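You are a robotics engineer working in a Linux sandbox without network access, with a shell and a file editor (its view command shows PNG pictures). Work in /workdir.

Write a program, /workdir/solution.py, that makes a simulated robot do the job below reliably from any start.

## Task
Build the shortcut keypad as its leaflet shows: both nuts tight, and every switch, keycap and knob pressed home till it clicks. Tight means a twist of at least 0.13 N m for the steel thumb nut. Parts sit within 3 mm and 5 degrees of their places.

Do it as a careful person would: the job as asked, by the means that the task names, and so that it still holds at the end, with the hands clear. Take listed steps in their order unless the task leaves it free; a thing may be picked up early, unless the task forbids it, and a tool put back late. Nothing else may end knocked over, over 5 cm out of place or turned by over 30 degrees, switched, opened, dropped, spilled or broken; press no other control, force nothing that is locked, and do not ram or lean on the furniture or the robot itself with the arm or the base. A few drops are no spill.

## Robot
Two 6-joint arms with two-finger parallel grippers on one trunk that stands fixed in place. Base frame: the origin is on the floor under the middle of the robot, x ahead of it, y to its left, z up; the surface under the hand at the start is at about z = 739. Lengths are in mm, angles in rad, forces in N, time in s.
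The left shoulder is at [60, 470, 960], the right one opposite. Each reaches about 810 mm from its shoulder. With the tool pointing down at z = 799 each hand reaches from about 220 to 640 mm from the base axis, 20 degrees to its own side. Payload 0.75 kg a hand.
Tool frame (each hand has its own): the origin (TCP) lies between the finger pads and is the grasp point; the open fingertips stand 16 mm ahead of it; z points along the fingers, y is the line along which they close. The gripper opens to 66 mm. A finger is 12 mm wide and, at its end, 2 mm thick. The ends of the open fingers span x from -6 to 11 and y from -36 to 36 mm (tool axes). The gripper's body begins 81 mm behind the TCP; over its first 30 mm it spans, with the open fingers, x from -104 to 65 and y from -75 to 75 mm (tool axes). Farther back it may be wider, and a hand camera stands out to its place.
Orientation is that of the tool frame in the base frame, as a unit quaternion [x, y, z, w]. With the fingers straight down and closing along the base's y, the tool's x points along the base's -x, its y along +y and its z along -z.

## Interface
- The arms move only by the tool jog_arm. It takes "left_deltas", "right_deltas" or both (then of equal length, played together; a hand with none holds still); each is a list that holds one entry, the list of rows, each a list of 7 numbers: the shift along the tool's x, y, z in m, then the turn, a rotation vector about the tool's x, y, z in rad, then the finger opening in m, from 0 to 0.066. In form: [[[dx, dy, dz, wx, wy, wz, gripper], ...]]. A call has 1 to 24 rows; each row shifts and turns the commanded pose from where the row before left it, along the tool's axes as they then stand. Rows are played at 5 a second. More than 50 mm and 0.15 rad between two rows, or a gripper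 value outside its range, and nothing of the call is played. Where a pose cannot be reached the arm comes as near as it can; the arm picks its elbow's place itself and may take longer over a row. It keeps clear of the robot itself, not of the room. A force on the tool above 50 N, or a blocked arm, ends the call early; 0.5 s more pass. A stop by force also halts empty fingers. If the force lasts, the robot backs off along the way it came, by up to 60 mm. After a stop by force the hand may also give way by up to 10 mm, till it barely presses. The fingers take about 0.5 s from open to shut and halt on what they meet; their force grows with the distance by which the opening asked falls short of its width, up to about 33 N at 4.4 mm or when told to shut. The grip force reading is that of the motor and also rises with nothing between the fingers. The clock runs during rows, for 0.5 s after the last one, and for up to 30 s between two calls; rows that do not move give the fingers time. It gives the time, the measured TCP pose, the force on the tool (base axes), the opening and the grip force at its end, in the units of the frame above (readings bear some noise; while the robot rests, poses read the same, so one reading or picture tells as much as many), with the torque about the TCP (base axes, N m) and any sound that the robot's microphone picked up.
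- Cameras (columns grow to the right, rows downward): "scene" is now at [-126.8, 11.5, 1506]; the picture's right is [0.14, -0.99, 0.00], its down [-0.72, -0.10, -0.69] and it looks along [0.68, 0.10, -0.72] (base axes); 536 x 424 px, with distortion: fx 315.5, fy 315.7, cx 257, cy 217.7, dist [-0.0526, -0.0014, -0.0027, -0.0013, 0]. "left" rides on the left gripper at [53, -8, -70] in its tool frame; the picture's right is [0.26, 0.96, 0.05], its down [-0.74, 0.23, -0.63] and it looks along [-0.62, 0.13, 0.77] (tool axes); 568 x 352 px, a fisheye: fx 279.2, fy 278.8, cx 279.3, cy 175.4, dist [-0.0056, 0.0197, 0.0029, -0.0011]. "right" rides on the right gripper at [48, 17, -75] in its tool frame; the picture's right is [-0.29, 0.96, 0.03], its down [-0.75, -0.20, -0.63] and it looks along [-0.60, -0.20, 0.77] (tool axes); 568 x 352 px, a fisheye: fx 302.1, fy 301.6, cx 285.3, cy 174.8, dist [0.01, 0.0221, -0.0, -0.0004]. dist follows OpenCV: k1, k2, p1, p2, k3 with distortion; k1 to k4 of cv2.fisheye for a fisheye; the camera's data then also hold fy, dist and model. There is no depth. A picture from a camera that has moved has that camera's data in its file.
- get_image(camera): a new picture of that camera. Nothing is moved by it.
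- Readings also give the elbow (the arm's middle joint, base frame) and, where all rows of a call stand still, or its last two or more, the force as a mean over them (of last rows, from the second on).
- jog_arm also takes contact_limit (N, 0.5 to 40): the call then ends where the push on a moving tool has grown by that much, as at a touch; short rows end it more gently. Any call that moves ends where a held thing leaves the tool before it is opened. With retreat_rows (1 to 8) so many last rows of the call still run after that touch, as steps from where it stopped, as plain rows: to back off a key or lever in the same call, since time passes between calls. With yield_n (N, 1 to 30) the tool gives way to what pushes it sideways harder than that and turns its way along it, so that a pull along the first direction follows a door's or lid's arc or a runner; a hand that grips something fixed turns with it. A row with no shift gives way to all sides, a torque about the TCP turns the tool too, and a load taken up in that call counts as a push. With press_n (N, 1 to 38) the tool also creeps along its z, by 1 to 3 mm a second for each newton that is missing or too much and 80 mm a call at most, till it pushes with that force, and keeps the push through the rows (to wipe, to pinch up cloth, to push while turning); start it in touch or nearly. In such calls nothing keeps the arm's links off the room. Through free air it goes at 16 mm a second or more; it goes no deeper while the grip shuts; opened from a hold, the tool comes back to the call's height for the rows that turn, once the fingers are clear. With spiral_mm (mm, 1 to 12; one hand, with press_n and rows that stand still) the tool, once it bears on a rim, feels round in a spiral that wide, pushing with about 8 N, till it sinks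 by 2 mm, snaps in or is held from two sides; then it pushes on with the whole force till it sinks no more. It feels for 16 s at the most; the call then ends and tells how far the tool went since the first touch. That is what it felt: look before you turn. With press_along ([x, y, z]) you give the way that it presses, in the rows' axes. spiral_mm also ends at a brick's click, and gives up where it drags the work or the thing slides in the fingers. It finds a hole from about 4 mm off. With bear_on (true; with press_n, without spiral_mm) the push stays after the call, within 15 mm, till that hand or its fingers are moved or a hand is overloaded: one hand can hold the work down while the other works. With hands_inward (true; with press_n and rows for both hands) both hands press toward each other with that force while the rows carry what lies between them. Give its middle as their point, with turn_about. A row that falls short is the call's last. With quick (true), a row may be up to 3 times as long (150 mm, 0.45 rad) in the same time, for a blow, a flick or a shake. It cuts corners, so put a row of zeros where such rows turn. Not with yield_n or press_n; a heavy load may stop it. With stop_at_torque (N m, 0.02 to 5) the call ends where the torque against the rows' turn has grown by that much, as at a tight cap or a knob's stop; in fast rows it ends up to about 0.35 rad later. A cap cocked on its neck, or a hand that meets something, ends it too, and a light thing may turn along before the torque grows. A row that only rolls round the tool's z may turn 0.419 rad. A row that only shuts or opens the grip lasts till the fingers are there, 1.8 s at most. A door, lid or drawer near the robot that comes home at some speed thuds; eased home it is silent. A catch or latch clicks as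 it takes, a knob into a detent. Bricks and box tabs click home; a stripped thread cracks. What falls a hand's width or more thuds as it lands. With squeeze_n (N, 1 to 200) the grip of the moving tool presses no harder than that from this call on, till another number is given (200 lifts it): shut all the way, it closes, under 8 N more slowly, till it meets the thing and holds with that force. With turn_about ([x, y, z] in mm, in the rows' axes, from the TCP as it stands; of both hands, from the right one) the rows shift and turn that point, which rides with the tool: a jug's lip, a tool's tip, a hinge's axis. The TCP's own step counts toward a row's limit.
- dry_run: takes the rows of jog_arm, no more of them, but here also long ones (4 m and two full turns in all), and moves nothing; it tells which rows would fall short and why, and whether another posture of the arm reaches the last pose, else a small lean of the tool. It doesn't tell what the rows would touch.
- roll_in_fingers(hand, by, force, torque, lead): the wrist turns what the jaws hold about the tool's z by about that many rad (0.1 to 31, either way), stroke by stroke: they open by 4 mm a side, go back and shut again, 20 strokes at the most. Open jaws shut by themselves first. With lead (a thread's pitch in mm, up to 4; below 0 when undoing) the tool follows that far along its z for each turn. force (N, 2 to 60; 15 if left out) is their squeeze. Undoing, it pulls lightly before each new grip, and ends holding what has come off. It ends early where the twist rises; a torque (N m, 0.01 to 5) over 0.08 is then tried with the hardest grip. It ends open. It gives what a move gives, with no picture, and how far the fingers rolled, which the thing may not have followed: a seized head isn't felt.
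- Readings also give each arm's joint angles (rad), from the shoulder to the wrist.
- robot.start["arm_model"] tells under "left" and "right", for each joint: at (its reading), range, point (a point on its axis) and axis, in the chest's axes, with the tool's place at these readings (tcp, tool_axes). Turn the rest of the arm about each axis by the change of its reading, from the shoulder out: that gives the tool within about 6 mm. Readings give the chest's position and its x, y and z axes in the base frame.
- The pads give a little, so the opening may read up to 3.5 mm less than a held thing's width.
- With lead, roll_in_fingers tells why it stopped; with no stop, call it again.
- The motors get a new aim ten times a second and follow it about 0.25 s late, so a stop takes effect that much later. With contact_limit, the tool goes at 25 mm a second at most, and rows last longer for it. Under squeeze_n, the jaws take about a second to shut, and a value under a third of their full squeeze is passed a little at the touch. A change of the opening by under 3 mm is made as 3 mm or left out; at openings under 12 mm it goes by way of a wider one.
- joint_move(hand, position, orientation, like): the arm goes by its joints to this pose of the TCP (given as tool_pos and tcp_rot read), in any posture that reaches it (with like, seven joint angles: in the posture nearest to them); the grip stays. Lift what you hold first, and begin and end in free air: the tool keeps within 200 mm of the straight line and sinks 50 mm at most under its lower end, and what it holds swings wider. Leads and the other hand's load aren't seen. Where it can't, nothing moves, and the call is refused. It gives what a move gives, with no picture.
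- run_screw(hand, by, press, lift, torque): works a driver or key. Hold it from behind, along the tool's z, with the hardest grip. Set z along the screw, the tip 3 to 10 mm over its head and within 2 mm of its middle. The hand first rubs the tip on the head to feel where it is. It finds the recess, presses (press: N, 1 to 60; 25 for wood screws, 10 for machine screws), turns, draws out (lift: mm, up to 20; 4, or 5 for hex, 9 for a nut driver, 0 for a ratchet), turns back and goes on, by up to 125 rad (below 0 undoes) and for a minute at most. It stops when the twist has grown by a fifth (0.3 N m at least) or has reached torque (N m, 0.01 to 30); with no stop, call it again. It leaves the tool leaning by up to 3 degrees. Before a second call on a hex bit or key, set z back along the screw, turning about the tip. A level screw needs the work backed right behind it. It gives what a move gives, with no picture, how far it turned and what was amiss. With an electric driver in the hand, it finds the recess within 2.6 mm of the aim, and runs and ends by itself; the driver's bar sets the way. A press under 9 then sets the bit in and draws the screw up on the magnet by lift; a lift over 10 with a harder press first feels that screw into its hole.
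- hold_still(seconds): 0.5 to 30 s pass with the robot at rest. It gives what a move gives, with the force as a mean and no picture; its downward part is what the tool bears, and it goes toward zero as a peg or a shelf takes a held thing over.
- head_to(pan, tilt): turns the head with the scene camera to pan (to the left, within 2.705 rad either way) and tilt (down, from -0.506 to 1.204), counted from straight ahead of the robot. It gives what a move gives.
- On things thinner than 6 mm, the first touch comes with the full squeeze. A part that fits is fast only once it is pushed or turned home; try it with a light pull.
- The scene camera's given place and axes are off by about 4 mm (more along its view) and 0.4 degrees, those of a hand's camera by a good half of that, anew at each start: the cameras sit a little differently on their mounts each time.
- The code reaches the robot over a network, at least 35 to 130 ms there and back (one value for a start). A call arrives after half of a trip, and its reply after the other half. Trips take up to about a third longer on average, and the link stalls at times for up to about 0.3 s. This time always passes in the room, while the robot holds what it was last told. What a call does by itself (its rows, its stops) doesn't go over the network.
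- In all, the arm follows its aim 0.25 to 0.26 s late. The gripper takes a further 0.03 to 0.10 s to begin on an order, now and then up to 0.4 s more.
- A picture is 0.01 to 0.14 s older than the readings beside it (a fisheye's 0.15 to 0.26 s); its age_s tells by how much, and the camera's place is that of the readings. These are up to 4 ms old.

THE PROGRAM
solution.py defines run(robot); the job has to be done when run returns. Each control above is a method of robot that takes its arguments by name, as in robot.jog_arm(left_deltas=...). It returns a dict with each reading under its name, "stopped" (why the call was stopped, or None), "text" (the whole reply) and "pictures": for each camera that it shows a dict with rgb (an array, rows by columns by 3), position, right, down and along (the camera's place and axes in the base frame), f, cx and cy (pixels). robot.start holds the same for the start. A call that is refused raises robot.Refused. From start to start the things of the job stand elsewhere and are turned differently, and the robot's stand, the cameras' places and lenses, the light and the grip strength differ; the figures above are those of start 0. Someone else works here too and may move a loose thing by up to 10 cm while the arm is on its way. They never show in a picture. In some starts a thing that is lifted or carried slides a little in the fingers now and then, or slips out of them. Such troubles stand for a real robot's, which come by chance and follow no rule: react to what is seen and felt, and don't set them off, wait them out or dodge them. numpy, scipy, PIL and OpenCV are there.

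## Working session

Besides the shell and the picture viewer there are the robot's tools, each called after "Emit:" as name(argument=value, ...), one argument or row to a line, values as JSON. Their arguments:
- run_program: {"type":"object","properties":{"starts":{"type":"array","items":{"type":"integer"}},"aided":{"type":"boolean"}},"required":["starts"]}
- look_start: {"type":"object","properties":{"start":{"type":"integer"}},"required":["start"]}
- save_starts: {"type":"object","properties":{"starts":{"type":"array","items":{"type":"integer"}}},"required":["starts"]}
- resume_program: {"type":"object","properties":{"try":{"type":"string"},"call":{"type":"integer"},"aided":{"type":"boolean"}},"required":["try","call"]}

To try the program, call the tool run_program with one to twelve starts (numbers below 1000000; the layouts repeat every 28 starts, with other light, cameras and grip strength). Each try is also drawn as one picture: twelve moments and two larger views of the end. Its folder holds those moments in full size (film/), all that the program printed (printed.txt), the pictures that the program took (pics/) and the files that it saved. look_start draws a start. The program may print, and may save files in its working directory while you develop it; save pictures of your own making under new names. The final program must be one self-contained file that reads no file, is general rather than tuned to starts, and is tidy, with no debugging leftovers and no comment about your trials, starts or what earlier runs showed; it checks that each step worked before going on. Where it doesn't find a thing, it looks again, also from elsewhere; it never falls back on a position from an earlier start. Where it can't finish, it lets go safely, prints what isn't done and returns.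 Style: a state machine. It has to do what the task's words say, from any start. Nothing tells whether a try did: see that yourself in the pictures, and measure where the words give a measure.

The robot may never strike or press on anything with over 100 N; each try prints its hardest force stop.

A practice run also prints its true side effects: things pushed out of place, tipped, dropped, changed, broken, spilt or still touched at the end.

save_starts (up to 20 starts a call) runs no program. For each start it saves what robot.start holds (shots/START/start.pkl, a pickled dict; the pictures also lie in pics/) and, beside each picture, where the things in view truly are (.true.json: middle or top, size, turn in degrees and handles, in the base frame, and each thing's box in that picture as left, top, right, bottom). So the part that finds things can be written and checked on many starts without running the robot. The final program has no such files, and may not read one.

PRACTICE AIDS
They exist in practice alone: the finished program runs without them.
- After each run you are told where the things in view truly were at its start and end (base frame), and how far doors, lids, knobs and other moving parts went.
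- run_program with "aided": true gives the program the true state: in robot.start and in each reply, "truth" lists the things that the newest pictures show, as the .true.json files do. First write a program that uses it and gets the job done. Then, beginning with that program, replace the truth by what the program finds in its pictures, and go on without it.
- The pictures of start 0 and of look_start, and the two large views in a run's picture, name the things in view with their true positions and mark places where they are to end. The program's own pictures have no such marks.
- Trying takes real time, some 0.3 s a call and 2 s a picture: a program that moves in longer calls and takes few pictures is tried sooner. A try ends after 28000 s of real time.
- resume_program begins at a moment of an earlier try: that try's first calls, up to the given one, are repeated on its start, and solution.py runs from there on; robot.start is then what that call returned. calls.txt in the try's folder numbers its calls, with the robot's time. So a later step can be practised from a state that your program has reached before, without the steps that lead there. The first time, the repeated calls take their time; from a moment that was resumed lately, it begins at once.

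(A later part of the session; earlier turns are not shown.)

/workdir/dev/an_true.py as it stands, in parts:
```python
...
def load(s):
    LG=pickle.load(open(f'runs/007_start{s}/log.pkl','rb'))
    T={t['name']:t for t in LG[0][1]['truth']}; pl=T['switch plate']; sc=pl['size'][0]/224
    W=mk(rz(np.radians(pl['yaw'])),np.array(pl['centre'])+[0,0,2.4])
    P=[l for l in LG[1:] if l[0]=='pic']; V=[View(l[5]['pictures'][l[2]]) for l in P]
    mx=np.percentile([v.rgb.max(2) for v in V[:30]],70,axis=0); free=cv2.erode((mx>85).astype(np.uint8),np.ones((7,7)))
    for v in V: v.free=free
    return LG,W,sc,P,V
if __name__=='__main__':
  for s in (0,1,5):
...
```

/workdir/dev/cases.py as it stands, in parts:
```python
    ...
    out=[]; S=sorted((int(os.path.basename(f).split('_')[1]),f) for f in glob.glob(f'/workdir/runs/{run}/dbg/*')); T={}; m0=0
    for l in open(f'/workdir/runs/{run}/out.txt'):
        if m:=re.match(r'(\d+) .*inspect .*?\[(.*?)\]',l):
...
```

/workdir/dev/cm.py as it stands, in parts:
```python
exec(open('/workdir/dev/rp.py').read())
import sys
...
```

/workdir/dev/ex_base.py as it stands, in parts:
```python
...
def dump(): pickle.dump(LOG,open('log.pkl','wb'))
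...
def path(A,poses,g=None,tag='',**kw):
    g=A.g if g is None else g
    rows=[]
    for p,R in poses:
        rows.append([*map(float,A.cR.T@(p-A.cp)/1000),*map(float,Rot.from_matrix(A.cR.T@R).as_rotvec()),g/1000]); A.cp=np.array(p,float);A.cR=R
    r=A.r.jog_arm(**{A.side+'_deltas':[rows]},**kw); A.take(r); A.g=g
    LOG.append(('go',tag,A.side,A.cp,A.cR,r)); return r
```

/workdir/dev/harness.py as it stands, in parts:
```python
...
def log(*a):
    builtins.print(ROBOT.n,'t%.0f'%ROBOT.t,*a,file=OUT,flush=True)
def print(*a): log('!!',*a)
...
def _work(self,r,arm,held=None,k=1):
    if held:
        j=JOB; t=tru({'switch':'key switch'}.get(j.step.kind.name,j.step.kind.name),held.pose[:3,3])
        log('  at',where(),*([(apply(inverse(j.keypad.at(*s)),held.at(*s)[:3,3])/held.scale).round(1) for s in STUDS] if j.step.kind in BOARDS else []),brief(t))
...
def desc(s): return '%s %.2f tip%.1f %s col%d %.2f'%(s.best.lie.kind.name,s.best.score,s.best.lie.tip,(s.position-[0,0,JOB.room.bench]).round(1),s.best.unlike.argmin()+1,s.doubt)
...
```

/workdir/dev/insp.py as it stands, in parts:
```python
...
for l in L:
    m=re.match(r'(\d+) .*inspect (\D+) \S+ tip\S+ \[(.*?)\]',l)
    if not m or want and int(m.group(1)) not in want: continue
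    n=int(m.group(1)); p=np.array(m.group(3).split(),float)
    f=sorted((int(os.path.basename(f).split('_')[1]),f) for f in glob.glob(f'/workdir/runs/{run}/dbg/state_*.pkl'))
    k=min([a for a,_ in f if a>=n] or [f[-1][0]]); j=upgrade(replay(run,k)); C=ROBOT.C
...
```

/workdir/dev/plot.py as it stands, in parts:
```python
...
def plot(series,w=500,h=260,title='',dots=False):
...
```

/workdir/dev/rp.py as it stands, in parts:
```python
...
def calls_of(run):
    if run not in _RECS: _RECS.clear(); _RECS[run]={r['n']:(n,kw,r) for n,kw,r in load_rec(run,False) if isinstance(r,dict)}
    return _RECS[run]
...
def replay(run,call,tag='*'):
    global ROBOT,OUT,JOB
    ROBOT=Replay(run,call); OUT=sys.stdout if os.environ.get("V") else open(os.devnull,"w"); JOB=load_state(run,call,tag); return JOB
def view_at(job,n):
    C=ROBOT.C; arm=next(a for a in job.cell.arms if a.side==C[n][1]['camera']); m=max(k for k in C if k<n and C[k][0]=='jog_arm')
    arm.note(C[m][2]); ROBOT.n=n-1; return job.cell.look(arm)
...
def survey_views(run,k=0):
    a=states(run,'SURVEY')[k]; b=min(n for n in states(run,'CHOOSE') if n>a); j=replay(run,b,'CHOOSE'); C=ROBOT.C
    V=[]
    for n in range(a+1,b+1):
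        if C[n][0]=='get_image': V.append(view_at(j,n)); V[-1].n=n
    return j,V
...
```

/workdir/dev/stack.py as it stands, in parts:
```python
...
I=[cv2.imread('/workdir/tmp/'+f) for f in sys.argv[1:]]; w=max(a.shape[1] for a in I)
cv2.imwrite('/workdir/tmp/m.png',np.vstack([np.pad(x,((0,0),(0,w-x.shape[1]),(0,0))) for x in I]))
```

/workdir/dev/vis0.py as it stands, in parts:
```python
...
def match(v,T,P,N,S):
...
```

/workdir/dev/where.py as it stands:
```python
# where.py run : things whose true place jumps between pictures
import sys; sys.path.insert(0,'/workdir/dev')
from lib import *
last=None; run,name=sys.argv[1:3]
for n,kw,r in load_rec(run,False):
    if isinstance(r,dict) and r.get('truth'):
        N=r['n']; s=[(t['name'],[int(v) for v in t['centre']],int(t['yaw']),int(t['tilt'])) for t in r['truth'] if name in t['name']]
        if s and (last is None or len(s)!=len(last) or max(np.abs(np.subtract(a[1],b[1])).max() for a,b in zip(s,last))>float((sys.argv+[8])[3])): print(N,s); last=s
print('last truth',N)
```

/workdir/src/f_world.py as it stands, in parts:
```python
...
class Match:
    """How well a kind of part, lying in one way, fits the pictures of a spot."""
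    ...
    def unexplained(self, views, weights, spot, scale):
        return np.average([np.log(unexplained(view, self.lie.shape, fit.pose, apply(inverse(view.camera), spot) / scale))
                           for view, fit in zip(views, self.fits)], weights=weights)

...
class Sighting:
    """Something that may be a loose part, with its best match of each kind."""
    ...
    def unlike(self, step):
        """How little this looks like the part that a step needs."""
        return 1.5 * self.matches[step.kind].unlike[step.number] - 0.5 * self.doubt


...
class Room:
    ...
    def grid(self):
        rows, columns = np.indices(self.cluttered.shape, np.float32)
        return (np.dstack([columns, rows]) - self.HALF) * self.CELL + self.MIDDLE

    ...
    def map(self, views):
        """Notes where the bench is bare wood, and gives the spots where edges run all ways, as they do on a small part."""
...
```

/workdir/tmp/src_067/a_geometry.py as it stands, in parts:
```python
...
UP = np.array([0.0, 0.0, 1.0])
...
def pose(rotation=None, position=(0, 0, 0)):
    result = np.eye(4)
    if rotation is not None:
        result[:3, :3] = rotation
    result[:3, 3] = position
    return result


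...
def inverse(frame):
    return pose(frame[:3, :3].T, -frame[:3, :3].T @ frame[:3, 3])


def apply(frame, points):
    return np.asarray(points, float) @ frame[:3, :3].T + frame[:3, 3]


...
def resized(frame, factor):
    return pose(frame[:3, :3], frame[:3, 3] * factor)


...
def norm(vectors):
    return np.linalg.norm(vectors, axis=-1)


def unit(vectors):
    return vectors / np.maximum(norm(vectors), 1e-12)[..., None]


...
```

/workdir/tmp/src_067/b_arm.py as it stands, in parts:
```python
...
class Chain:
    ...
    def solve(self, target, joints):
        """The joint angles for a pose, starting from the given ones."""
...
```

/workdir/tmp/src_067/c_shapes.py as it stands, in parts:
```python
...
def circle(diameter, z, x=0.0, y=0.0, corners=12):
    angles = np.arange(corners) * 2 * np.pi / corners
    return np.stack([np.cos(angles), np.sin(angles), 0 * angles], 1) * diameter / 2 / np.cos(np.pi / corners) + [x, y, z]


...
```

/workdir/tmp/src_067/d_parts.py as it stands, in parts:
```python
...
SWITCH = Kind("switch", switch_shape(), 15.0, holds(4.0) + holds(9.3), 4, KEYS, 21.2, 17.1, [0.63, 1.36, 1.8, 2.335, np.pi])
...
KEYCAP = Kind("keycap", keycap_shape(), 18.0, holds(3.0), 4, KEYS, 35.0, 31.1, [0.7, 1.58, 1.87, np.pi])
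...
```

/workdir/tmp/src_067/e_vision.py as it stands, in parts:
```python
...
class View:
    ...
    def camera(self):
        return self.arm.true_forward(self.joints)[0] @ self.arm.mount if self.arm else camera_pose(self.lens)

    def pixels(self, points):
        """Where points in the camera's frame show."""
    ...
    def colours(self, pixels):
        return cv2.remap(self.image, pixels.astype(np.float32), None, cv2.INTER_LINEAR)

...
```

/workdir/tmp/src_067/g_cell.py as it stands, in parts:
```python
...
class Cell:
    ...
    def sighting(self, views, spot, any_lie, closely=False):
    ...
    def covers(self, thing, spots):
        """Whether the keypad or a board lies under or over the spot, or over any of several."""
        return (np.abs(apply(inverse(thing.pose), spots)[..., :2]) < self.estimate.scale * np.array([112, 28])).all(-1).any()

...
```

```bash
cd /workdir && cat > dev/col4.py <<'EOF'
# collects labelled colours of upright coloured parts: col4.py run...
exec(open('/workdir/dev/rp.py').read())
import re
def samples(V,M,kind):
    painted=kind.shape.points[kind.shape.points[:,2]>=8*(kind is SWITCH)]; inner=0.35*painted.mean(0)+0.65*painted
    return [v.colours(v.pixels(apply(f.pose,inner))[None])[0].astype(np.float16) for v,f in zip(V,M.fits)]
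for run in sys.argv[1:]:
    D=[]; C=calls_of(run); L=open(f'/workdir/runs/{run}/out.txt').read().split('\n')
    T=[(k,t) for k in C for t in C[k][2].get('truth') or [] if 'key switch' in t['name'] or 'keycap' in t['name']]
    def label(p,n):
        c=[(abs(k-n),t['name'],t['tilt']) for k,t in T if norm(np.array(t['centre'][:2])-p[:2])<14]
        return min(c) if c else None
    def add(j,V,p,n,how,w):
        l=label(p,n)
        if not l or l[0]>80 or l[2]>10: return
        kind=SWITCH if 'switch' in l[1] else KEYCAP
        M=Match(V,w,pose(position=p+UP),j.keypad.scale,kind.lies[0],kind.lies[0].yaw_ranges[0])
        P=j.cell.palettes
        D.append(dict(run=run,n=n,how=how,kind=kind.name,name=l[1].split()[0],score=M.score,p=p,w=w,paper=[P[v.arm].paper for v in V],keys=[P[v.arm].keys for v in V],cols=samples(V,M,kind),mean=[v.image.mean((0,1)) for v in V],
          elev=[unit(v.camera[:3,3]-p)[2] for v in V]))
    j,V=survey_views(run,0)
    for s in j.cell.sightings:
        got=[]
        f=Sighting.__init__; Sighting.__init__=lambda self,views,weights,*a:got.extend([views,weights])
        j.cell.sighting(V,s.position,False); Sighting.__init__=f
        add(j,got[0],s.position,V[0].n+20,'survey',got[1])
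    S=sorted(int(os.path.basename(f).split('_')[1]) for f in glob.glob(f'/workdir/runs/{run}/dbg/state_*.pkl'))
    for l in L:
        m=re.match(r'(\d+) .*inspect (\D+) \S+ tip\S+ \[(.*?)\]',l)
        if not m: continue
        n=int(m.group(1)); p=np.array(m.group(3).split(),float)
        j=replay(run,min([a for a in S if a>=n] or S[-1:]))
        V=[view_at(j,k) for k in [k for k in sorted(C) if k<=n and C[k][0]=='get_image'][-3:]]
        add(j,V,p+[0,0,j.room.bench],n,'inspect',[1,1,1])
    pickle.dump(D,open(f'/workdir/tmp/c4_{run}.pkl','wb')); builtins.print(run,len(D))
EOF
(python dev/col4.py 067_start{112,113,118,120,122} & python dev/col4.py 067_start{129,138,139,142,180}; wait) 2>&1 | tail -12
python - <<'EOF'
import pickle,numpy as np
d=pickle.load(open('/workdir/tmp/col.pkl','rb')); print(len(d),len({x['run'] for x in d})); print(np.round(d[0]['keys'],2).tolist())
EOF
```

```text
067_start112 39
067_start113 40
067_start118 33
067_start120 35
067_start122 39
067_start129 37
067_start138 34
067_start139 37
067_start142 43
067_start180 46
371 28
[[0.0, 1.39, 0.45], [0.0, 1.82, 1.39], [0.0, 0.55, 1.44], [0.0, 2.59, 1.26], [1.37, 0.0, 0.97], [1.72, 1.72, 0.0], [0.0, 0.06, 0.07]]
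```

```bash
cd /workdir && cat > dev/col5.py <<'EOF'
import pickle,glob,numpy as np
np.set_printoptions(precision=2,suppress=True,linewidth=200)
norm=lambda v:np.linalg.norm(v,axis=-1)
N=['pink','orange','yellow','red','green','blue','white']
CAN=np.array([[0.0, 1.39, 0.45], [0.0, 1.82, 1.39], [0.0, 0.55, 1.44], [0.0, 2.59, 1.26], [1.37, 0.0, 0.97], [1.72, 1.72, 0.0], [0.0, 0.06, 0.07]])
W=np.array([2.5,3.5,1.8])
D=[x for f in sorted(glob.glob('/workdir/tmp/c4_*.pkl')) for x in pickle.load(open(f,'rb')) if x['score']>0.45]
for x in pickle.load(open('/workdir/tmp/col.pkl','rb')):
    k=len(x['cols'])
    if x['name'] in N: D.append({**x,'paper':[x['paper']]*k,'keys':[x['keys']]*k,'how':'old','w':[1]*k,'n':0})
def dark(c,q=2): c=c.astype(float); return np.median(c[np.argsort(c.sum(1))[:len(c)//q]],0)
for x in D:
    x['K']=[k[[norm(k-c).argmin() for c in CAN]] for k in x['keys']]; x['y']=N.index(x['name']); x['c']=np.array([dark(c) for c in x['cols']])
def hs(lack):
    # lack: (max-c)/max
    c=1-lack; a=c[...,0]-(c[...,1]+c[...,2])/2; b=(c[...,1]-c[...,2])*0.866
    return np.degrees(np.arctan2(b,a)),lack.max(-1)
if __name__=='__main__':
    import matplotlib; matplotlib.use('Agg'); import matplotlib.pyplot as plt
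    fig,ax=plt.subplots(2,2,figsize=(14,10)); CO=['magenta','orange','gold','red','green','blue','grey']
    for x in D:
        if x['y'] in (4,5): continue
        b=x['c']/np.array(x['paper']); lack=1-b/b.max(1,keepdims=True); w=np.array(x['w'])*np.clip(260-x['c'].max(1),5,35)
        h,s=hs(np.average(lack,0,w)); kh,ks=hs(x['K'][0][x['y']]/W); r=int(x['kind']=='keycap')
        m={'survey':'x','inspect':'o','old':'.'}[x['how']]
        ax[r,0].plot(h,s,m,color=CO[x['y']],ms=4); ax[r,0].plot(kh,ks,'k.',ms=2)
        if x['y']!=6: ax[r,1].plot(h-kh+hs(CAN[x['y']]/W)[0],s-ks+hs(CAN[x['y']]/W)[1],m,color=CO[x['y']],ms=4)
    for a in ax.flat: a.set_xlim(-50,75); a.grid()
    plt.tight_layout(); plt.savefig('/workdir/tmp/m.png',dpi=80)
EOF
python dev/col5.py 2>&1 | tail -3
```

```text
    import matplotlib; matplotlib.use('Agg'); import matplotlib.pyplot as plt
    ^^^^^^^^^^^^^^^^^
ModuleNotFoundError: No module named 'matplotlib'
```

View /workdir/tmp/m.png

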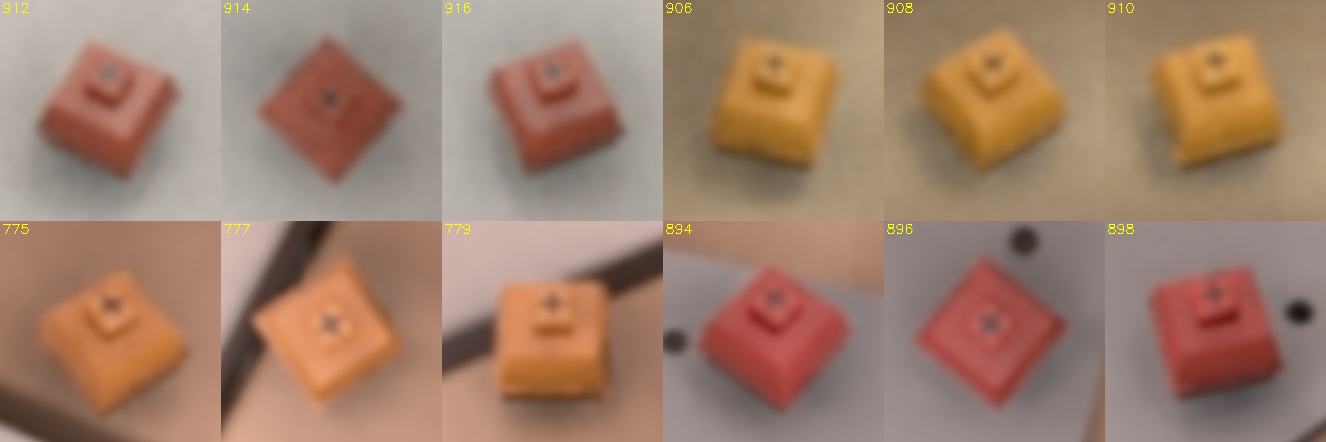

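```bash
cd /workdir && python - <<'EOF'
s=open('dev/col5.py').read(); s=s[:s.index("if __name__")]+'''if __name__=='__main__':
    import cv2
    im=np.full((2,2,380,620,3),255,np.uint8); CO=[(255,0,255),(0,140,255),(0,210,210),(0,0,255),0,0,(150,150,150)]
    def pt(r,c,h,s,col,m=-1,z=2): cv2.circle(im[r,c],(int((h+50)*5),int(370-s*380)),z,col,m)
    for r in (0,1):
      for c in (0,1):
        for h in range(-40,80,20): cv2.line(im[r,c],((h+50)*5,0),((h+50)*5,380),(220,220,220)); cv2.putText(im[r,c],str(h),((h+50)*5,378),0,0.4,0)
        for s in np.arange(0,1,.2): cv2.line(im[r,c],(0,int(370-s*380)),(620,int(370-s*380)),(220,220,220)); cv2.putText(im[r,c],'%.1f'%s,(0,int(370-s*380)),0,0.4,0)
    for x in D:
        if x['y'] in (4,5): continue
        b=x['c']/np.array(x['paper']); lack=1-b/b.max(1,keepdims=True); w=np.array(x['w'])*np.clip(260-x['c'].max(1),5,35)
        h,s=hs(np.average(lack,0,w)); kh,ks=hs(x['K'][0][x['y']]/W); r=int(x['kind']=='keycap')
        z=(1,5) if x['run'][-3:] in ('142','129') else (-1,2)
        pt(r,0,h,s,CO[x['y']],*z); pt(r,0,kh,ks,(0,0,0),-1,1)
        if x['y']!=6: pt(r,1,h-kh+hs(CAN[x['y']]/W)[0],s-ks+hs(CAN[x['y']]/W)[1],CO[x['y']],*z)
    cv2.imwrite('/workdir/tmp/m.png',np.vstack([np.hstack(list(r)) for r in im]))
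'''
open('dev/col5.py','w').write(s)
EOF
python dev/col5.py 2>&1 | tail -3
```

```text
    def pt(r,c,h,s,col,m=-1,z=2): cv2.circle(im[r,c],(int((h+50)*5),int(370-s*380)),z,col,m)
                                                      ~~~^^^^^^^^^^
ValueError: cannot convert float NaN to integer
```

View /workdir/tmp/m.png

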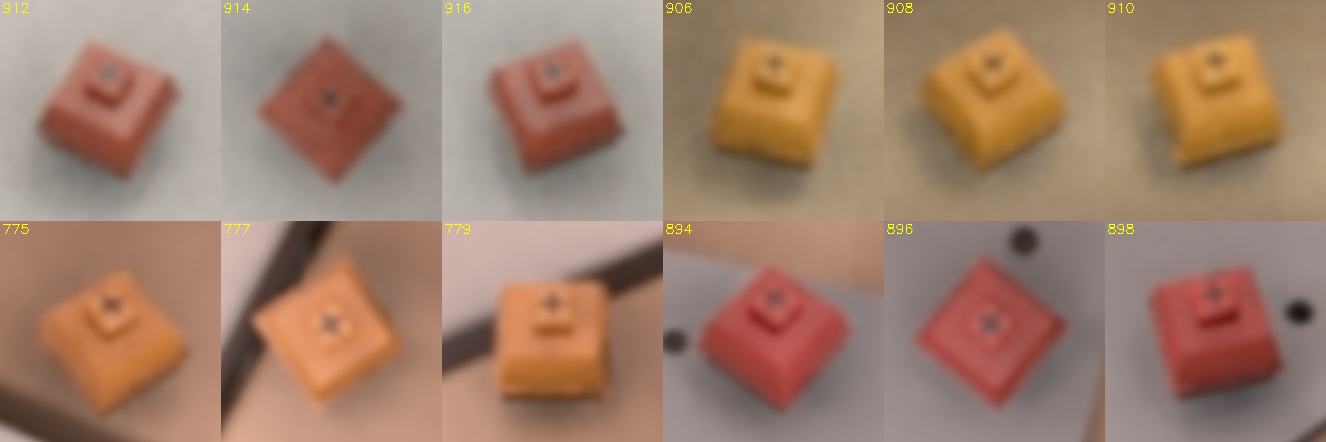

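```bash
cd /workdir && sed -i 's/^def hs(lack):/D=[x for x in D if x["c"].max(1).min()>20]\ndef hs(lack):/' dev/col5.py && rm tmp/m.png && python dev/col5.py 2>&1 | tail -3
```

```text
(no output)
```

View /workdir/tmp/m.png

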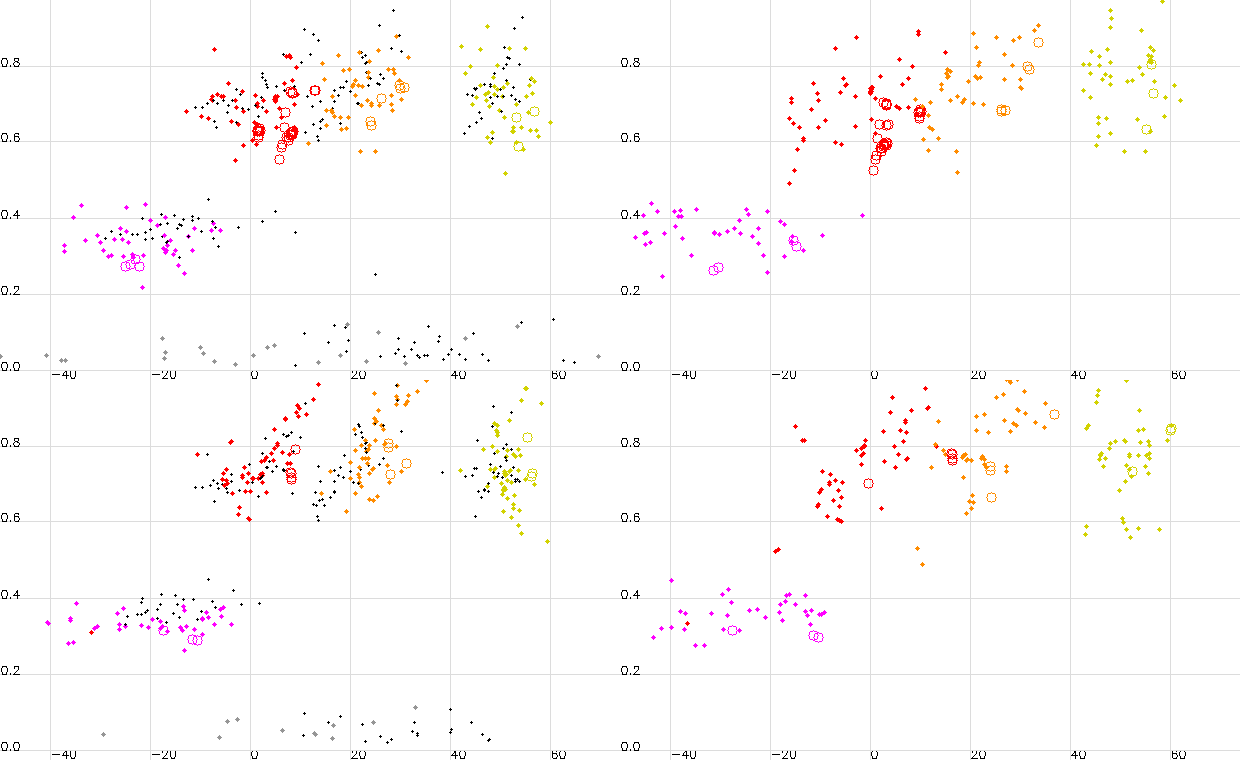

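```bash
cd /workdir && cat > tmp/a.py <<'EOF'
import sys; sys.path.insert(0,'dev')
from col5 import *
from collections import defaultdict
G=defaultdict(list)
for x in D:
    if x['how']=='old': continue
    for c,m,p,e in zip(x['c'],x['mean'],x['paper'],x['elev']):
        if c.max()<245: G[x['run'],x['kind'],x['name'],float(p[0])].append(np.r_[np.log(c[[0,2]]/c[1]),np.log(m[[0,2]]/m[1]),e,np.log(c.max())])
for nm in N:
    A=np.vstack([np.array(v)-np.mean(v,0) for k,v in G.items() if k[2]==nm and len(v)>2])
    out=[]
    for i in (0,1):
        X=A[:,[2+i,4,5]]; w=np.linalg.lstsq(X,A[:,i],rcond=None)[0]; out+=[w,'%.3f>%.3f'%(A[:,i].std(),(A[:,i]-X@w).std())]
    print(nm,len(A),*out,A[:,2:4].std(0))
# per run and camera: hue/sat of red & orange
R=defaultdict(lambda:defaultdict(list))
for x in D:
    if x['how']!='old' and x['name'] in('red','orange','white'):
        for c,p,K in zip(x['c'],x['paper'],x['K']):
            b=c/p; k=(x['run'][-3:],*p.round().astype(int).tolist()); R[k][x['name'][0]+x['kind'][0]].append(hs(1-b/b.max())); R[k]['L'+x['name'][0]]=[hs(K[x['y']]/W)]
for k in sorted(R): print(k,*['%s %3.0f/%2.0f'%(n,*np.median(R[k][n],0)*[1,100]) if n in R[k] else ' '*9 for n in ('Lr','rs','rk','Lo','os','ok')])
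EOF
python tmp/a.py
```

```text
pink 117 [-0.   -0.1  -0.22] 0.040>0.032 [-0.    0.05  0.  ] 0.014>0.013 [0.03 0.05]
orange 135 [-0.17 -0.08 -0.27] 0.037>0.026 [-0.51  0.7   0.33] 0.155>0.140 [0.03 0.04]
yellow 135 [-0.01 -0.04 -0.18] 0.029>0.024 [0.78 0.7  0.83] 0.203>0.178 [0.03 0.04]
red 238 [-0.14 -0.61 -0.35] 0.116>0.096 [0.14 0.34 0.47] 0.119>0.103 [0.03 0.04]
green 168 [0.55 0.24 0.14] 0.066>0.056 [-0.25  0.44  0.13] 0.067>0.051 [0.03 0.04]
blue 155 [-0.21  0.34  0.01] 0.053>0.047 [ 0.04 -0.18 -0.06] 0.037>0.032 [0.03 0.05]
white 96 [-0.02 -0.03 -0.1 ] 0.016>0.013 [-0.02  0.03  0.09] 0.017>0.014 [0.03 0.04]
('112', 213, 226, 196) Lr   5/72 rs  -3/71 rk   0/70 Lo  24/75 os  21/76 ok  24/74
('112', 217, 189, 172) Lr   4/76           rk  -1/74 Lo  23/78 os  21/78 ok  24/79
('113', 205, 219, 211) Lr  10/82           rk   3/76                              
('113', 255, 255, 249) Lr  12/83 rs   2/69           Lo  30/84 os  23/76 ok  27/84
('118', 218, 225, 190) Lr  -0/69 rs   9/73           Lo  20/73 os  30/78 ok  30/95
('118', 246, 227, 210) Lr  -5/70 rs   5/75 rk   2/71 Lo  16/67 os  25/79 ok  26/89
('120', 241, 239, 232) Lr  -4/71 rs  -5/72           Lo  18/72 os  19/71 ok  22/70
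('120', 244, 235, 234) Lr   1/70           rk   2/71                              
('122', 226, 230, 197) Lr   5/75 rs  -8/72 rk   6/76 Lo  23/81 os  16/67 ok  27/78
('122', 229, 228, 233) Lr   8/84           rk   9/88 Lo  27/85           ok  30/94
('129', 219, 187, 181) Lr -11/69 rs   2/62 rk   8/71 Lo  11/62 os  25/69 ok  31/79
('129', 249, 215, 191)                               Lo  13/64           ok  32/75
('138', 201, 216, 183) Lr  11/90 rs  -2/69 rk  -4/75 Lo  29/95 os  23/77          
('138', 241, 241, 197) Lr  11/91           rk  -5/68 Lo  29/96 os  25/89 ok  21/69
('139', 223, 194, 170) Lr  -4/68 rs   8/82 rk   5/80 Lo  17/69 os  30/81          
('139', 254, 234, 193) Lr  -7/70           rk   2/76 Lo  13/68           ok  24/77
('142', 229, 224, 201) Lr   3/77 rs   8/65           Lo  22/83 os  30/75 ok  28/79
('142', 233, 223, 193) Lr   7/83 rs  13/75 rk   9/79                              
('180', 220, 220, 191) Lr   4/73 rs   9/82 rk  11/89 Lo  24/75           ok  31/93
('180', 255, 244, 213) Lr   2/72 rs   5/72 rk   9/90 Lo  19/76 os  24/84          
```

```bash
cd /workdir && cat > tmp/a.py <<'EOF'
import sys; sys.path.insert(0,'dev')
from col5 import *
def lack(c,p): b=c/p; m=b.max(-1,keepdims=True); return (m-b)/np.maximum(m,0.4)
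def sat(c,p,q):
    c=c.astype(float); l=lack(c,p); return np.median(c[np.argsort(-l.sum(1))[:len(c)//q]],0)
D2=[x for x in D if not (x['name']=='red' and hs(lack(x['c'],np.array(x['paper'])).mean(0))[1]<0.4)]
for nm,f in (('dark2',lambda c,p:dark(c)),('dark4',lambda c,p:dark(c,4)),('sat2',lambda c,p:sat(c,p,2)),('sat4',lambda c,p:sat(c,p,4)),('all',lambda c,p:dark(c,1))):
  for wb in (1,0.6):
    F=[]
    for x in D2:
        P=np.array(x['paper']); P=P.mean(1,keepdims=True)*(P/P.mean(1,keepdims=True)/[1.05,1.02,.93])**wb*[1.05,1.02,.93]
        c=np.array([f(c,p) for c,p in zip(x['cols'],P)]); F.append(np.r_[np.average(lack(c,P),0,np.array(x['w'])*np.clip(260-c.max(1),5,35)),(x['K'][0][[1,3]].mean(0)/W)[1:],x['kind']=='keycap'])
    F=np.array(F); Y=np.array([x['y'] for x in D2]); out=[]
    for cols in ([1],[1,2],[1,2,3,4],[1,2,5]):
        a,b=F[Y==3][:,cols],F[Y==1][:,cols]; S=np.atleast_2d(np.cov(a.T)+np.cov(b.T))/2; w=np.linalg.solve(S,a.mean(0)-b.mean(0)); d=np.sqrt(w@(a.mean(0)-b.mean(0))); w/=d*d
        out+=["| d %.1f gap %.2f"%(d,(a@w).min()-(b@w).max()),w]
    print(nm,wb,*out)
    if nm=='dark2' and wb==1:
        for k in (0,1):
          for y in range(7): s=F[(Y==y)&(F[:,5]==k),:3]; print('   ',N[y],len(s),s.mean(0),s.std(0),np.mean([x['K'][0][y] for x in D2],0)/W)
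EOF
python tmp/a.py
```

```text
dark2 1 | d 2.6 gap -3.00 [5.03] | d 3.6 gap -1.65 [ 4.2  -1.99] | d 3.7 gap -1.68 [ 4.14 -1.98  1.68  0.25] | d 3.7 gap -1.73 [ 4.2  -1.93 -0.06]
    pink 45 [0.   0.33 0.21] [0.   0.05 0.05] [0.   0.37 0.28]
    orange 52 [0.   0.44 0.73] [0.   0.06 0.07] [0.   0.48 0.75]
    yellow 48 [0.   0.12 0.71] [0.   0.06 0.08] [0.   0.15 0.75]
    red 82 [0.   0.62 0.66] [0.   0.07 0.07] [0.   0.69 0.71]
    green 54 [0.46 0.   0.44] [0.05 0.   0.08] [0.49 0.   0.48]
    blue 49 [0.61 0.44 0.  ] [0.06 0.04 0.  ] [0.61 0.45 0.  ]
    white 46 [0.03 0.04 0.02] [0.09 0.06 0.03] [0.   0.03 0.06]
    pink 42 [0.   0.33 0.22] [0.   0.03 0.06] [0.   0.37 0.28]
    orange 55 [0.   0.45 0.79] [0.   0.04 0.09] [0.   0.48 0.75]
    yellow 56 [0.   0.11 0.74] [0.   0.04 0.09] [0.   0.15 0.75]
    red 60 [0.04 0.67 0.7 ] [0.15 0.11 0.19] [0.   0.69 0.71]
    green 65 [0.48 0.04 0.45] [0.15 0.15 0.11] [0.49 0.   0.48]
    blue 60 [0.65 0.47 0.  ] [0.08 0.06 0.  ] [0.61 0.45 0.  ]
    white 25 [0.03 0.04 0.03] [0.03 0.03 0.03] [0.   0.03 0.06]
dark2 0.6 | d 2.6 gap -2.97 [5.02] | d 3.6 gap -1.71 [ 4.21 -1.99] | d 3.7 gap -1.71 [ 4.14 -1.99  1.62  0.49] | d 3.6 gap -1.79 [ 4.21 -1.93 -0.06]
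dark4 1 | d 2.8 gap -2.85 [4.78] | d 3.8 gap -1.68 [ 4.12 -1.79] | d 3.9 gap -1.68 [ 4.06 -1.81  1.39  0.23] | d 3.8 gap -1.77 [ 4.11 -1.73 -0.06]
dark4 0.6 | d 2.8 gap -2.82 [4.78] | d 3.8 gap -1.74 [ 4.13 -1.78] | d 3.9 gap -1.72 [ 4.07 -1.81  1.31  0.44] | d 3.8 gap -1.83 [ 4.13 -1.71 -0.06]
sat2 1 | d 2.8 gap -2.89 [4.83] | d 3.8 gap -1.67 [ 4.14 -1.84] | d 3.9 gap -1.69 [ 4.09 -1.84  1.56  0.22] | d 3.8 gap -1.71 [ 4.14 -1.82 -0.03]
sat2 0.6 | d 2.8 gap -2.86 [4.83] | d 3.8 gap -1.73 [ 4.15 -1.84] | d 3.9 gap -1.72 [ 4.09 -1.85  1.49  0.45] | d 3.8 gap -1.76 [ 4.14 -1.82 -0.03]
sat4 1 | d 2.9 gap -2.86 [4.67] | d 3.9 gap -1.70 [ 4.04 -1.73] | d 4.0 gap -1.70 [ 3.99 -1.74  1.3   0.23] | d 3.9 gap -1.73 [ 4.03 -1.71 -0.03]
sat4 0.6 | d 2.9 gap -2.84 [4.66] | d 3.9 gap -1.76 [ 4.05 -1.72] | d 3.9 gap -1.73 [ 3.99 -1.75  1.23  0.43] | d 3.9 gap -1.79 [ 4.04 -1.7  -0.03]
all 1 | d 2.8 gap -2.89 [4.92] | d 3.7 gap -1.62 [ 4.18 -1.95] | d 3.8 gap -1.65 [ 4.13 -1.95  1.48  0.24] | d 3.7 gap -1.63 [ 4.17 -1.95 -0.01]
all 0.6 | d 2.8 gap -2.86 [4.92] | d 3.7 gap -1.68 [ 4.18 -1.96] | d 3.8 gap -1.68 [ 4.12 -1.96  1.42  0.47] | d 3.7 gap -1.69 [ 4.18 -1.96 -0.01]
```

```bash
cd /workdir && sed -i 's/^D=\[x for x in D if x\["c"\].max(1).min()>20\]/D=[x for x in D if x["c"].max(1).min()>20 and (x["how"]!="old" or norm(x["keys"][0]-CAN[x["y"]]).argmin()==x["k"])]/' dev/col5.py && python tmp/a.py | grep -v ' 0.6 |'
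```

```text
dark2 1 | d 3.3 gap -0.50 [4.81] | d 4.2 gap -0.01 [ 4.21 -1.93] | d 4.3 gap 0.02 [ 4.16 -1.89  1.64  0.21] | d 4.3 gap -0.03 [ 4.23 -1.73 -0.08]
    pink 45 [0.   0.33 0.21] [0.   0.05 0.05] [0.   0.37 0.28]
    orange 51 [0.   0.44 0.72] [0.   0.06 0.07] [0.   0.48 0.76]
    yellow 48 [0.   0.12 0.71] [0.   0.06 0.08] [0.   0.14 0.75]
    red 82 [0.   0.62 0.66] [0.   0.07 0.07] [0.   0.69 0.71]
    green 54 [0.46 0.   0.44] [0.05 0.   0.08] [0.49 0.   0.48]
    blue 49 [0.61 0.44 0.  ] [0.06 0.04 0.  ] [0.61 0.45 0.  ]
    white 45 [0.02 0.03 0.02] [0.03 0.02 0.03] [0.   0.03 0.06]
    pink 42 [0.   0.33 0.22] [0.   0.03 0.06] [0.   0.37 0.28]
    orange 55 [0.   0.45 0.79] [0.   0.04 0.09] [0.   0.48 0.76]
    yellow 56 [0.   0.11 0.74] [0.   0.04 0.09] [0.   0.14 0.75]
    red 56 [0.   0.7  0.74] [0.   0.05 0.09] [0.   0.69 0.71]
    green 59 [0.52 0.   0.46] [0.04 0.   0.06] [0.49 0.   0.48]
    blue 59 [0.66 0.48 0.  ] [0.04 0.04 0.  ] [0.61 0.45 0.  ]
    white 25 [0.03 0.04 0.03] [0.03 0.03 0.03] [0.   0.03 0.06]
dark4 1 | d 3.7 gap -0.12 [4.57] | d 4.5 gap 0.02 [ 4.15 -1.58] | d 4.5 gap 0.04 [ 4.1  -1.6   1.34  0.17] | d 4.5 gap 0.01 [ 4.16 -1.33 -0.1 ]
sat2 1 | d 3.7 gap -0.38 [4.63] | d 4.4 gap 0.05 [ 4.17 -1.67] | d 4.6 gap 0.06 [ 4.12 -1.65  1.55  0.17] | d 4.5 gap 0.02 [ 4.17 -1.56 -0.05]
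sat4 1 | d 4.0 gap -0.18 [4.46] | d 4.6 gap 0.09 [ 4.09 -1.43] | d 4.7 gap 0.11 [ 4.04 -1.44  1.28  0.16] | d 4.6 gap 0.07 [ 4.09 -1.31 -0.06]
all 1 | d 3.5 gap -0.60 [4.72] | d 4.3 gap 0.01 [ 4.19 -1.88] | d 4.4 gap 0.03 [ 4.14 -1.85  1.43  0.2 ] | d 4.3 gap -0.00 [ 4.19 -1.85 -0.01]
```

```bash
cd /workdir && cat > tmp/a.py <<'EOF'
import sys; sys.path.insert(0,'dev')
from col5 import *
from collections import defaultdict
def lack(c,p): b=c/p; m=b.max(-1,keepdims=True); return (m-b)/np.maximum(m,0.4)
def sat(c,p,q):
    c=c.astype(float); l=lack(c,p); return np.median(c[np.argsort(-l.sum(1))[:len(c)//q]],0)
Y=np.array([x['y'] for x in D]); KC=np.array([x['kind']=='keycap' for x in D]); RUN=np.array([x['run'] for x in D])
def feats(q):
    F=[]
    for x in D:
        P=np.array(x['paper']); c=np.array([sat(c,p,q) if q else dark(c) for c,p in zip(x['cols'],P)]); F.append(np.average(lack(c,P),0,np.array(x['w'])*np.clip(260-c.max(1),5,35)))
    return np.array(F)
L=np.array([x['K'][0]/W for x in D])
def report(nm,F,ref,T):
    d=norm((F[:,None]-ref)@T.T); own=d[np.arange(len(Y)),Y]; d2=d.copy(); d2[np.arange(len(Y)),Y]=9; m=d2.min(1)-own
    print(nm,'own',np.percentile(own,[50,90,99,100]),'margin',np.percentile(m,[0,.5,2,5,10]),'p90 by class',np.array([np.percentile(own[Y==y],90) for y in range(7)]))
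F0=feats(0); report('now',F0,L,np.diag(W))
for q in (4,8):
    F=feats(q); M=np.array([F[Y==y].mean(0) for y in range(7)]); S=np.cov((F-M[Y]).T); 
    warm=Y<4; S2=np.cov((F-M[Y])[warm][:,1:].T); print(q,M.round(2).tolist(),np.linalg.cholesky(np.linalg.inv(S2)).T.round(1).tolist())
    print(' cap-switch',np.array([F[(Y==y)&KC].mean(0)-F[(Y==y)&~KC].mean(0) for y in range(7)]).round(2).tolist())
    for T in (np.diag(W),np.array([[2.5,0,0],[0,3.7,-1.3],[0,0,1.9]])):
        for a in (1,.5,.25,0): report(' leaflet share %.2f'%a,F,M+a*(L-L.mean(0)),T)
    z=F@[0,3.7,-1.3]; dz=[z[(RUN==r)&(KC==k)&(Y==3)].min()-z[(RUN==r)&(KC==k)&(Y==1)].max() for r in set(RUN) for k in (0,1) if ((RUN==r)&(KC==k)&(Y==3)).any() and ((RUN==r)&(KC==k)&(Y==1)).any()]
    print(' within run gap',np.sort(dz)[:8],np.median(dz))
EOF
python tmp/a.py
```

```text
now own [0.22 0.45 0.78 0.93] margin [-0.41 -0.39 -0.28  0.04  0.27] p90 by class [0.45 0.47 0.45 0.66 0.3  0.4  0.28]
4 [[0.0, 0.36, 0.25], [0.0, 0.47, 0.8], [0.0, 0.14, 0.77], [0.0, 0.7, 0.75], [0.52, 0.0, 0.49], [0.67, 0.48, 0.0], [0.04, 0.05, 0.04]] [[20.6, -5.4], [0.0, 12.5]]
 cap-switch [[0.0, 0.01, 0.03], [0.0, 0.01, 0.06], [-0.0, 0.0, 0.04], [0.0, 0.04, 0.05], [0.02, 0.0, 0.0], [0.02, 0.02, 0.0], [0.01, 0.02, 0.02]]
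 leaflet share 1.00 own [0.21 0.4  0.56 0.92] margin [-0.17 -0.08  0.02  0.21  0.37] p90 by class [0.34 0.42 0.42 0.51 0.31 0.33 0.23]
 leaflet share 0.50 own [0.17 0.34 0.51 0.65] margin [-0.1   0.02  0.09  0.31  0.45] p90 by class [0.29 0.37 0.39 0.42 0.28 0.26 0.23]
 leaflet share 0.25 own [0.16 0.35 0.47 0.66] margin [-0.09  0.07  0.13  0.32  0.47] p90 by class [0.28 0.35 0.37 0.38 0.28 0.25 0.21]
 leaflet share 0.00 own [0.16 0.34 0.47 0.68] margin [-0.16  0.09  0.17  0.32  0.48] p90 by class [0.28 0.36 0.37 0.36 0.27 0.31 0.22]
 leaflet share 1.00 own [0.23 0.43 0.63 0.92] margin [-0.07 -0.04  0.17  0.27  0.4 ] p90 by class [0.34 0.46 0.49 0.53 0.33 0.34 0.26]
 leaflet share 0.50 own [0.18 0.36 0.54 0.6 ] margin [0.09 0.17 0.26 0.36 0.52] p90 by class [0.28 0.37 0.38 0.39 0.33 0.27 0.24]
 leaflet share 0.25 own [0.17 0.33 0.51 0.63] margin [0.09 0.24 0.3  0.37 0.54] p90 by class [0.26 0.35 0.36 0.36 0.34 0.26 0.23]
 leaflet share 0.00 own [0.17 0.34 0.53 0.67] margin [-0.03  0.22  0.33  0.41  0.55] p90 by class [0.26 0.36 0.36 0.37 0.32 0.32 0.25]
 within run gap [0.55 0.75 0.77 0.79 0.8  0.8  0.8  0.84] 0.9410495234623917
8 [[0.0, 0.38, 0.27], [0.0, 0.49, 0.83], [0.0, 0.15, 0.8], [0.0, 0.72, 0.77], [0.54, 0.0, 0.5], [0.68, 0.49, 0.0], [0.04, 0.05, 0.05]] [[19.8, -5.2], [0.0, 12.6]]
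 cap-switch [[0.0, -0.0, 0.03], [0.0, -0.01, 0.03], [-0.0, 0.0, 0.02], [0.0, 0.02, 0.02], [-0.01, 0.0, -0.02], [-0.01, 0.0, 0.0], [0.01, 0.02, 0.02]]
 leaflet share 1.00 own [0.21 0.42 0.56 1.01] margin [-0.18 -0.03  0.06  0.2   0.37] p90 by class [0.35 0.43 0.43 0.49 0.32 0.36 0.25]
 leaflet share 0.50 own [0.17 0.36 0.51 0.8 ] margin [-0.18  0.06  0.15  0.29  0.44] p90 by class [0.31 0.38 0.39 0.4  0.28 0.27 0.25]
 leaflet share 0.25 own [0.16 0.34 0.5  0.81] margin [-0.18  0.11  0.2   0.3   0.46] p90 by class [0.3  0.36 0.38 0.36 0.29 0.25 0.24]
 leaflet share 0.00 own [0.16 0.33 0.53 0.82] margin [-0.18  0.12  0.22  0.31  0.48] p90 by class [0.31 0.36 0.39 0.37 0.29 0.28 0.24]
 leaflet share 1.00 own [0.23 0.44 0.63 1.01] margin [-0.13 -0.06  0.18  0.29  0.4 ] p90 by class [0.34 0.45 0.47 0.55 0.37 0.37 0.27]
 leaflet share 0.50 own [0.18 0.35 0.52 0.82] margin [0.01 0.13 0.3  0.38 0.51] p90 by class [0.3  0.37 0.4  0.41 0.34 0.28 0.26]
 leaflet share 0.25 own [0.18 0.34 0.51 0.87] margin [0.03 0.21 0.32 0.4  0.54] p90 by class [0.28 0.36 0.38 0.36 0.35 0.26 0.26]
 leaflet share 0.00 own [0.17 0.34 0.51 0.91] margin [-0.    0.21  0.35  0.42  0.55] p90 by class [0.27 0.37 0.38 0.35 0.34 0.3  0.26]
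 within run gap [0.56 0.63 0.66 0.75 0.75 0.81 0.82 0.82] 0.947376688934661
```

```bash
cd /workdir && sed -i 's/np.argsort(-l.sum(1))/np.argsort(c.min(1))/; s/for q in (4,8)/for q in (3,4)/; s/for a in (1,.5,.25,0)/for a in (.3,)/' tmp/a.py && python tmp/a.py | grep -v "cap-switch\|^now"; cat > dev/insp.py <<'EOF'
# re-evaluates recorded inspections: insp.py run calls...
exec(open('/workdir/dev/rp.py').read())
import re
def inspections(run,want=()):
    S=sorted(int(os.path.basename(f).split('_')[1]) for f in glob.glob(f'/workdir/runs/{run}/dbg/state_*.pkl'))
    for l in open(f'/workdir/runs/{run}/out.txt').read().split('\n'):
        m=re.match(r'(\d+) .*inspect (\D+) \S+ tip\S+ \[(.*?)\]',l)
        if not m or want and int(m.group(1)) not in want: continue
        n=int(m.group(1)); p=np.array(m.group(3).split(),float)
        j=replay(run,min([a for a in S if a>=n] or S[-1:])); C=ROBOT.C
        V=[view_at(j,k) for k in [k for k in sorted(C) if k<=n and C[k][0]=='get_image'][-3:]]
        lo,hi=(SWITCH.home,KEYCAP.rim) if j.cell.covers(j.keypad,p+[0,0,j.room.bench]) else (0,3)
        ts=sorted(((abs(k-n),t['name'],t['tilt']) for k in range(n-40,n+20) if k in C for t in C[k][2].get('truth') or [] if norm(np.array(t['centre'][:2])-p[:2])<16 and t['size'][0]<25))
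        yield n,l[l.index('inspect')+8:],j,V,np.r_[p[:2],j.room.bench+np.clip(p[2],lo,hi)],ts[0][1:] if ts else None
def detail(s,top=3):
    for m in sorted(s.matches.values(),key=lambda m:m.unlike.min())[:top]: builtins.print('    ',m.lie.kind.name,m.lie.tip,'score %.2f'%m.score,np.array([f.support for f in m.fits]),np.array([f.in_view for f in m.fits]),m.unlike,m.frame[:3,3].round())
if __name__=='__main__':
    for n,l,j,V,p,t in inspections(sys.argv[1],set(map(int,sys.argv[2:]))):
        s=j.cell.sighting(V,p,True,True); builtins.print(n,l,'=>',desc(s),t); detail(s)
        builtins.print('     left',np.array([unexplained(v,s.best.lie.shape,resized(inverse(v.camera)@s.best.frame,1/j.keypad.scale),apply(inverse(v.camera),s.position+7*UP)/j.keypad.scale) for v in V]))
EOF
python dev/insp.py 067_start129 779; grep -h "inspect\|SURVEY\|parts\|!!" runs/067_start180/out.txt | awk '$1>740 && $1<1400' | cut -d' ' -f1,3- | sed 's/  */ /g' | grep -v SURVEY | cut -c1-80; python dev/where.py 067_start180 "orange key switch" | head
```

```text
3 [[0.0, 0.35, 0.24], [0.0, 0.47, 0.79], [0.0, 0.13, 0.76], [0.0, 0.68, 0.73], [0.5, 0.0, 0.47], [0.65, 0.47, 0.0], [0.02, 0.04, 0.04]] [[20.5, -5.8], [0.0, 12.0]]
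 leaflet share 0.30 own [0.17 0.35 0.48 0.66] margin [-0.13 -0.    0.06  0.29  0.41] p90 by class [0.28 0.36 0.39 0.42 0.3  0.27 0.19]
 leaflet share 0.30 own [0.17 0.35 0.54 0.63] margin [0.1  0.18 0.26 0.34 0.52] p90 by class [0.26 0.37 0.38 0.36 0.34 0.28 0.17]
 within run gap [0.58 0.73 0.75 0.75 0.76 0.76 0.76 0.77] 0.9035063670079477
4 [[0.0, 0.35, 0.24], [0.0, 0.47, 0.8], [0.0, 0.14, 0.77], [0.0, 0.69, 0.74], [0.5, 0.0, 0.47], [0.66, 0.48, 0.0], [0.02, 0.04, 0.04]] [[20.4, -5.5], [0.0, 12.1]]
 leaflet share 0.30 own [0.16 0.35 0.5  0.66] margin [-0.1   0.05  0.11  0.3   0.43] p90 by class [0.31 0.35 0.38 0.39 0.31 0.26 0.18]
 leaflet share 0.30 own [0.18 0.34 0.52 0.62] margin [0.08 0.18 0.29 0.36 0.52] p90 by class [0.27 0.36 0.38 0.36 0.36 0.27 0.19]
 within run gap [0.57 0.75 0.79 0.79 0.79 0.8  0.8  0.81] 0.9244578789509845
779 switch 0.46 tip0.0 [494.1 375.1  -1.1] col2 1.12 => switch 0.46 tip0.0 [494.1 375.1  -1.1] col2 1.12 ('orange key switch', 0)
     switch 0 score 0.46 [0.54 0.61 0.48] [1. 1. 1.] [2.63 1.12 1.42 2.43 1.51 1.79 2.37] [494. 375. 733.]
     thumb nut 0 score 0.45 [0.53 0.45 0.37] [1. 1. 1.] [1.83 1.83] [494. 376. 734.]
     keycap 0 score -0.23 [0.34 0.42 0.4 ] [1. 1. 1.] [4.07 2.45 2.88 3.89 3.   3.1  3.87] [495. 375. 734.]
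     left [0.36 0.57 0.58]
794 parts 15 of 84 missing [] worst 1.06 scale 0.927
801 inspect thumb nut 0.53 tip1.6 [586.3 255.3 15. ] col1 0.75
807 inspect switch 0.78 tip0.0 [360.3 152.1 0.2] col4 0.22
859 parts 14 of 77 missing ['switch 4'] worst 0.87 scale 0.926
865 inspect switch 0.77 tip0.0 [360.3 152.1 0.3] col4 0.19
917 parts 15 of 75 missing [] worst 1.28 scale 0.927
924 inspect thumb nut 0.36 tip0.0 [391.6 -59.8 10.9] col1 1.38
932 inspect switch 0.80 tip0.0 [360.2 152.2 0.3] col4 0.17
984 parts 14 of 82 missing ['switch 4'] worst 0.99 scale 0.926
990 inspect switch 0.82 tip0.0 [360.2 152.1 0.2] col4 0.14
1045 parts 15 of 73 missing [] worst 1.01 scale 0.926
1052 inspect thumb nut 0.51 tip1.6 [588.5 255. 14.9] col1 0.81
1058 inspect switch 0.11 tip3.1 [389.2 51.8 14.6] col1 1.89
1064 inspect switch 0.80 tip0.0 [360.1 152.2 0.5] col4 0.16
1116 parts 15 of 85 missing [] worst 1.09 scale 0.926
1124 inspect thumb nut -0.00 tip0.0 [ 221.9 -342.6 2.8] col1 2.77
1132 inspect switch 0.79 tip0.0 [360.2 152.1 0.1] col4 0.20
1186 parts 15 of 89 missing [] worst 1.03 scale 0.926
1192 inspect thumb nut 0.29 tip1.6 [590.1 255.1 6.1] col1 1.23
1198 inspect switch 0.80 tip0.0 [360. 152.1 0.4] col4 0.13
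1250 parts 15 of 92 missing [] worst 0.90 scale 0.926
1256 inspect thumb nut 0.35 tip1.6 [589.7 255.4 8.3] col1 1.12
1262 inspect switch 0.82 tip0.0 [359.9 152.1 0.5] col4 0.11
1268 inspect switch 0.22 tip3.1 [389.1 51.6 14.8] col1 1.66
1322 parts 15 of 88 missing [] worst 0.87 scale 0.926
1329 inspect thumb nut 0.51 tip1.6 [593.3 255.5 5.9] col1 0.79
1335 inspect switch 0.80 tip0.0 [360. 152.2 0.3] col4 0.16
1342 inspect switch 0.14 tip2.3 [387.2 -61. 14.9] col7 1.82
1393 parts 14 of 89 missing ['switch 4'] worst 1.00 scale 0.926
1393 !! SKIP switch 2
1399 inspect switch 0.52 tip0.0 [554.9 353.1 1.4] col3 0.78
13 [('orange key switch', [588, 263, 739], 14, 0)]
last truth 2137
```

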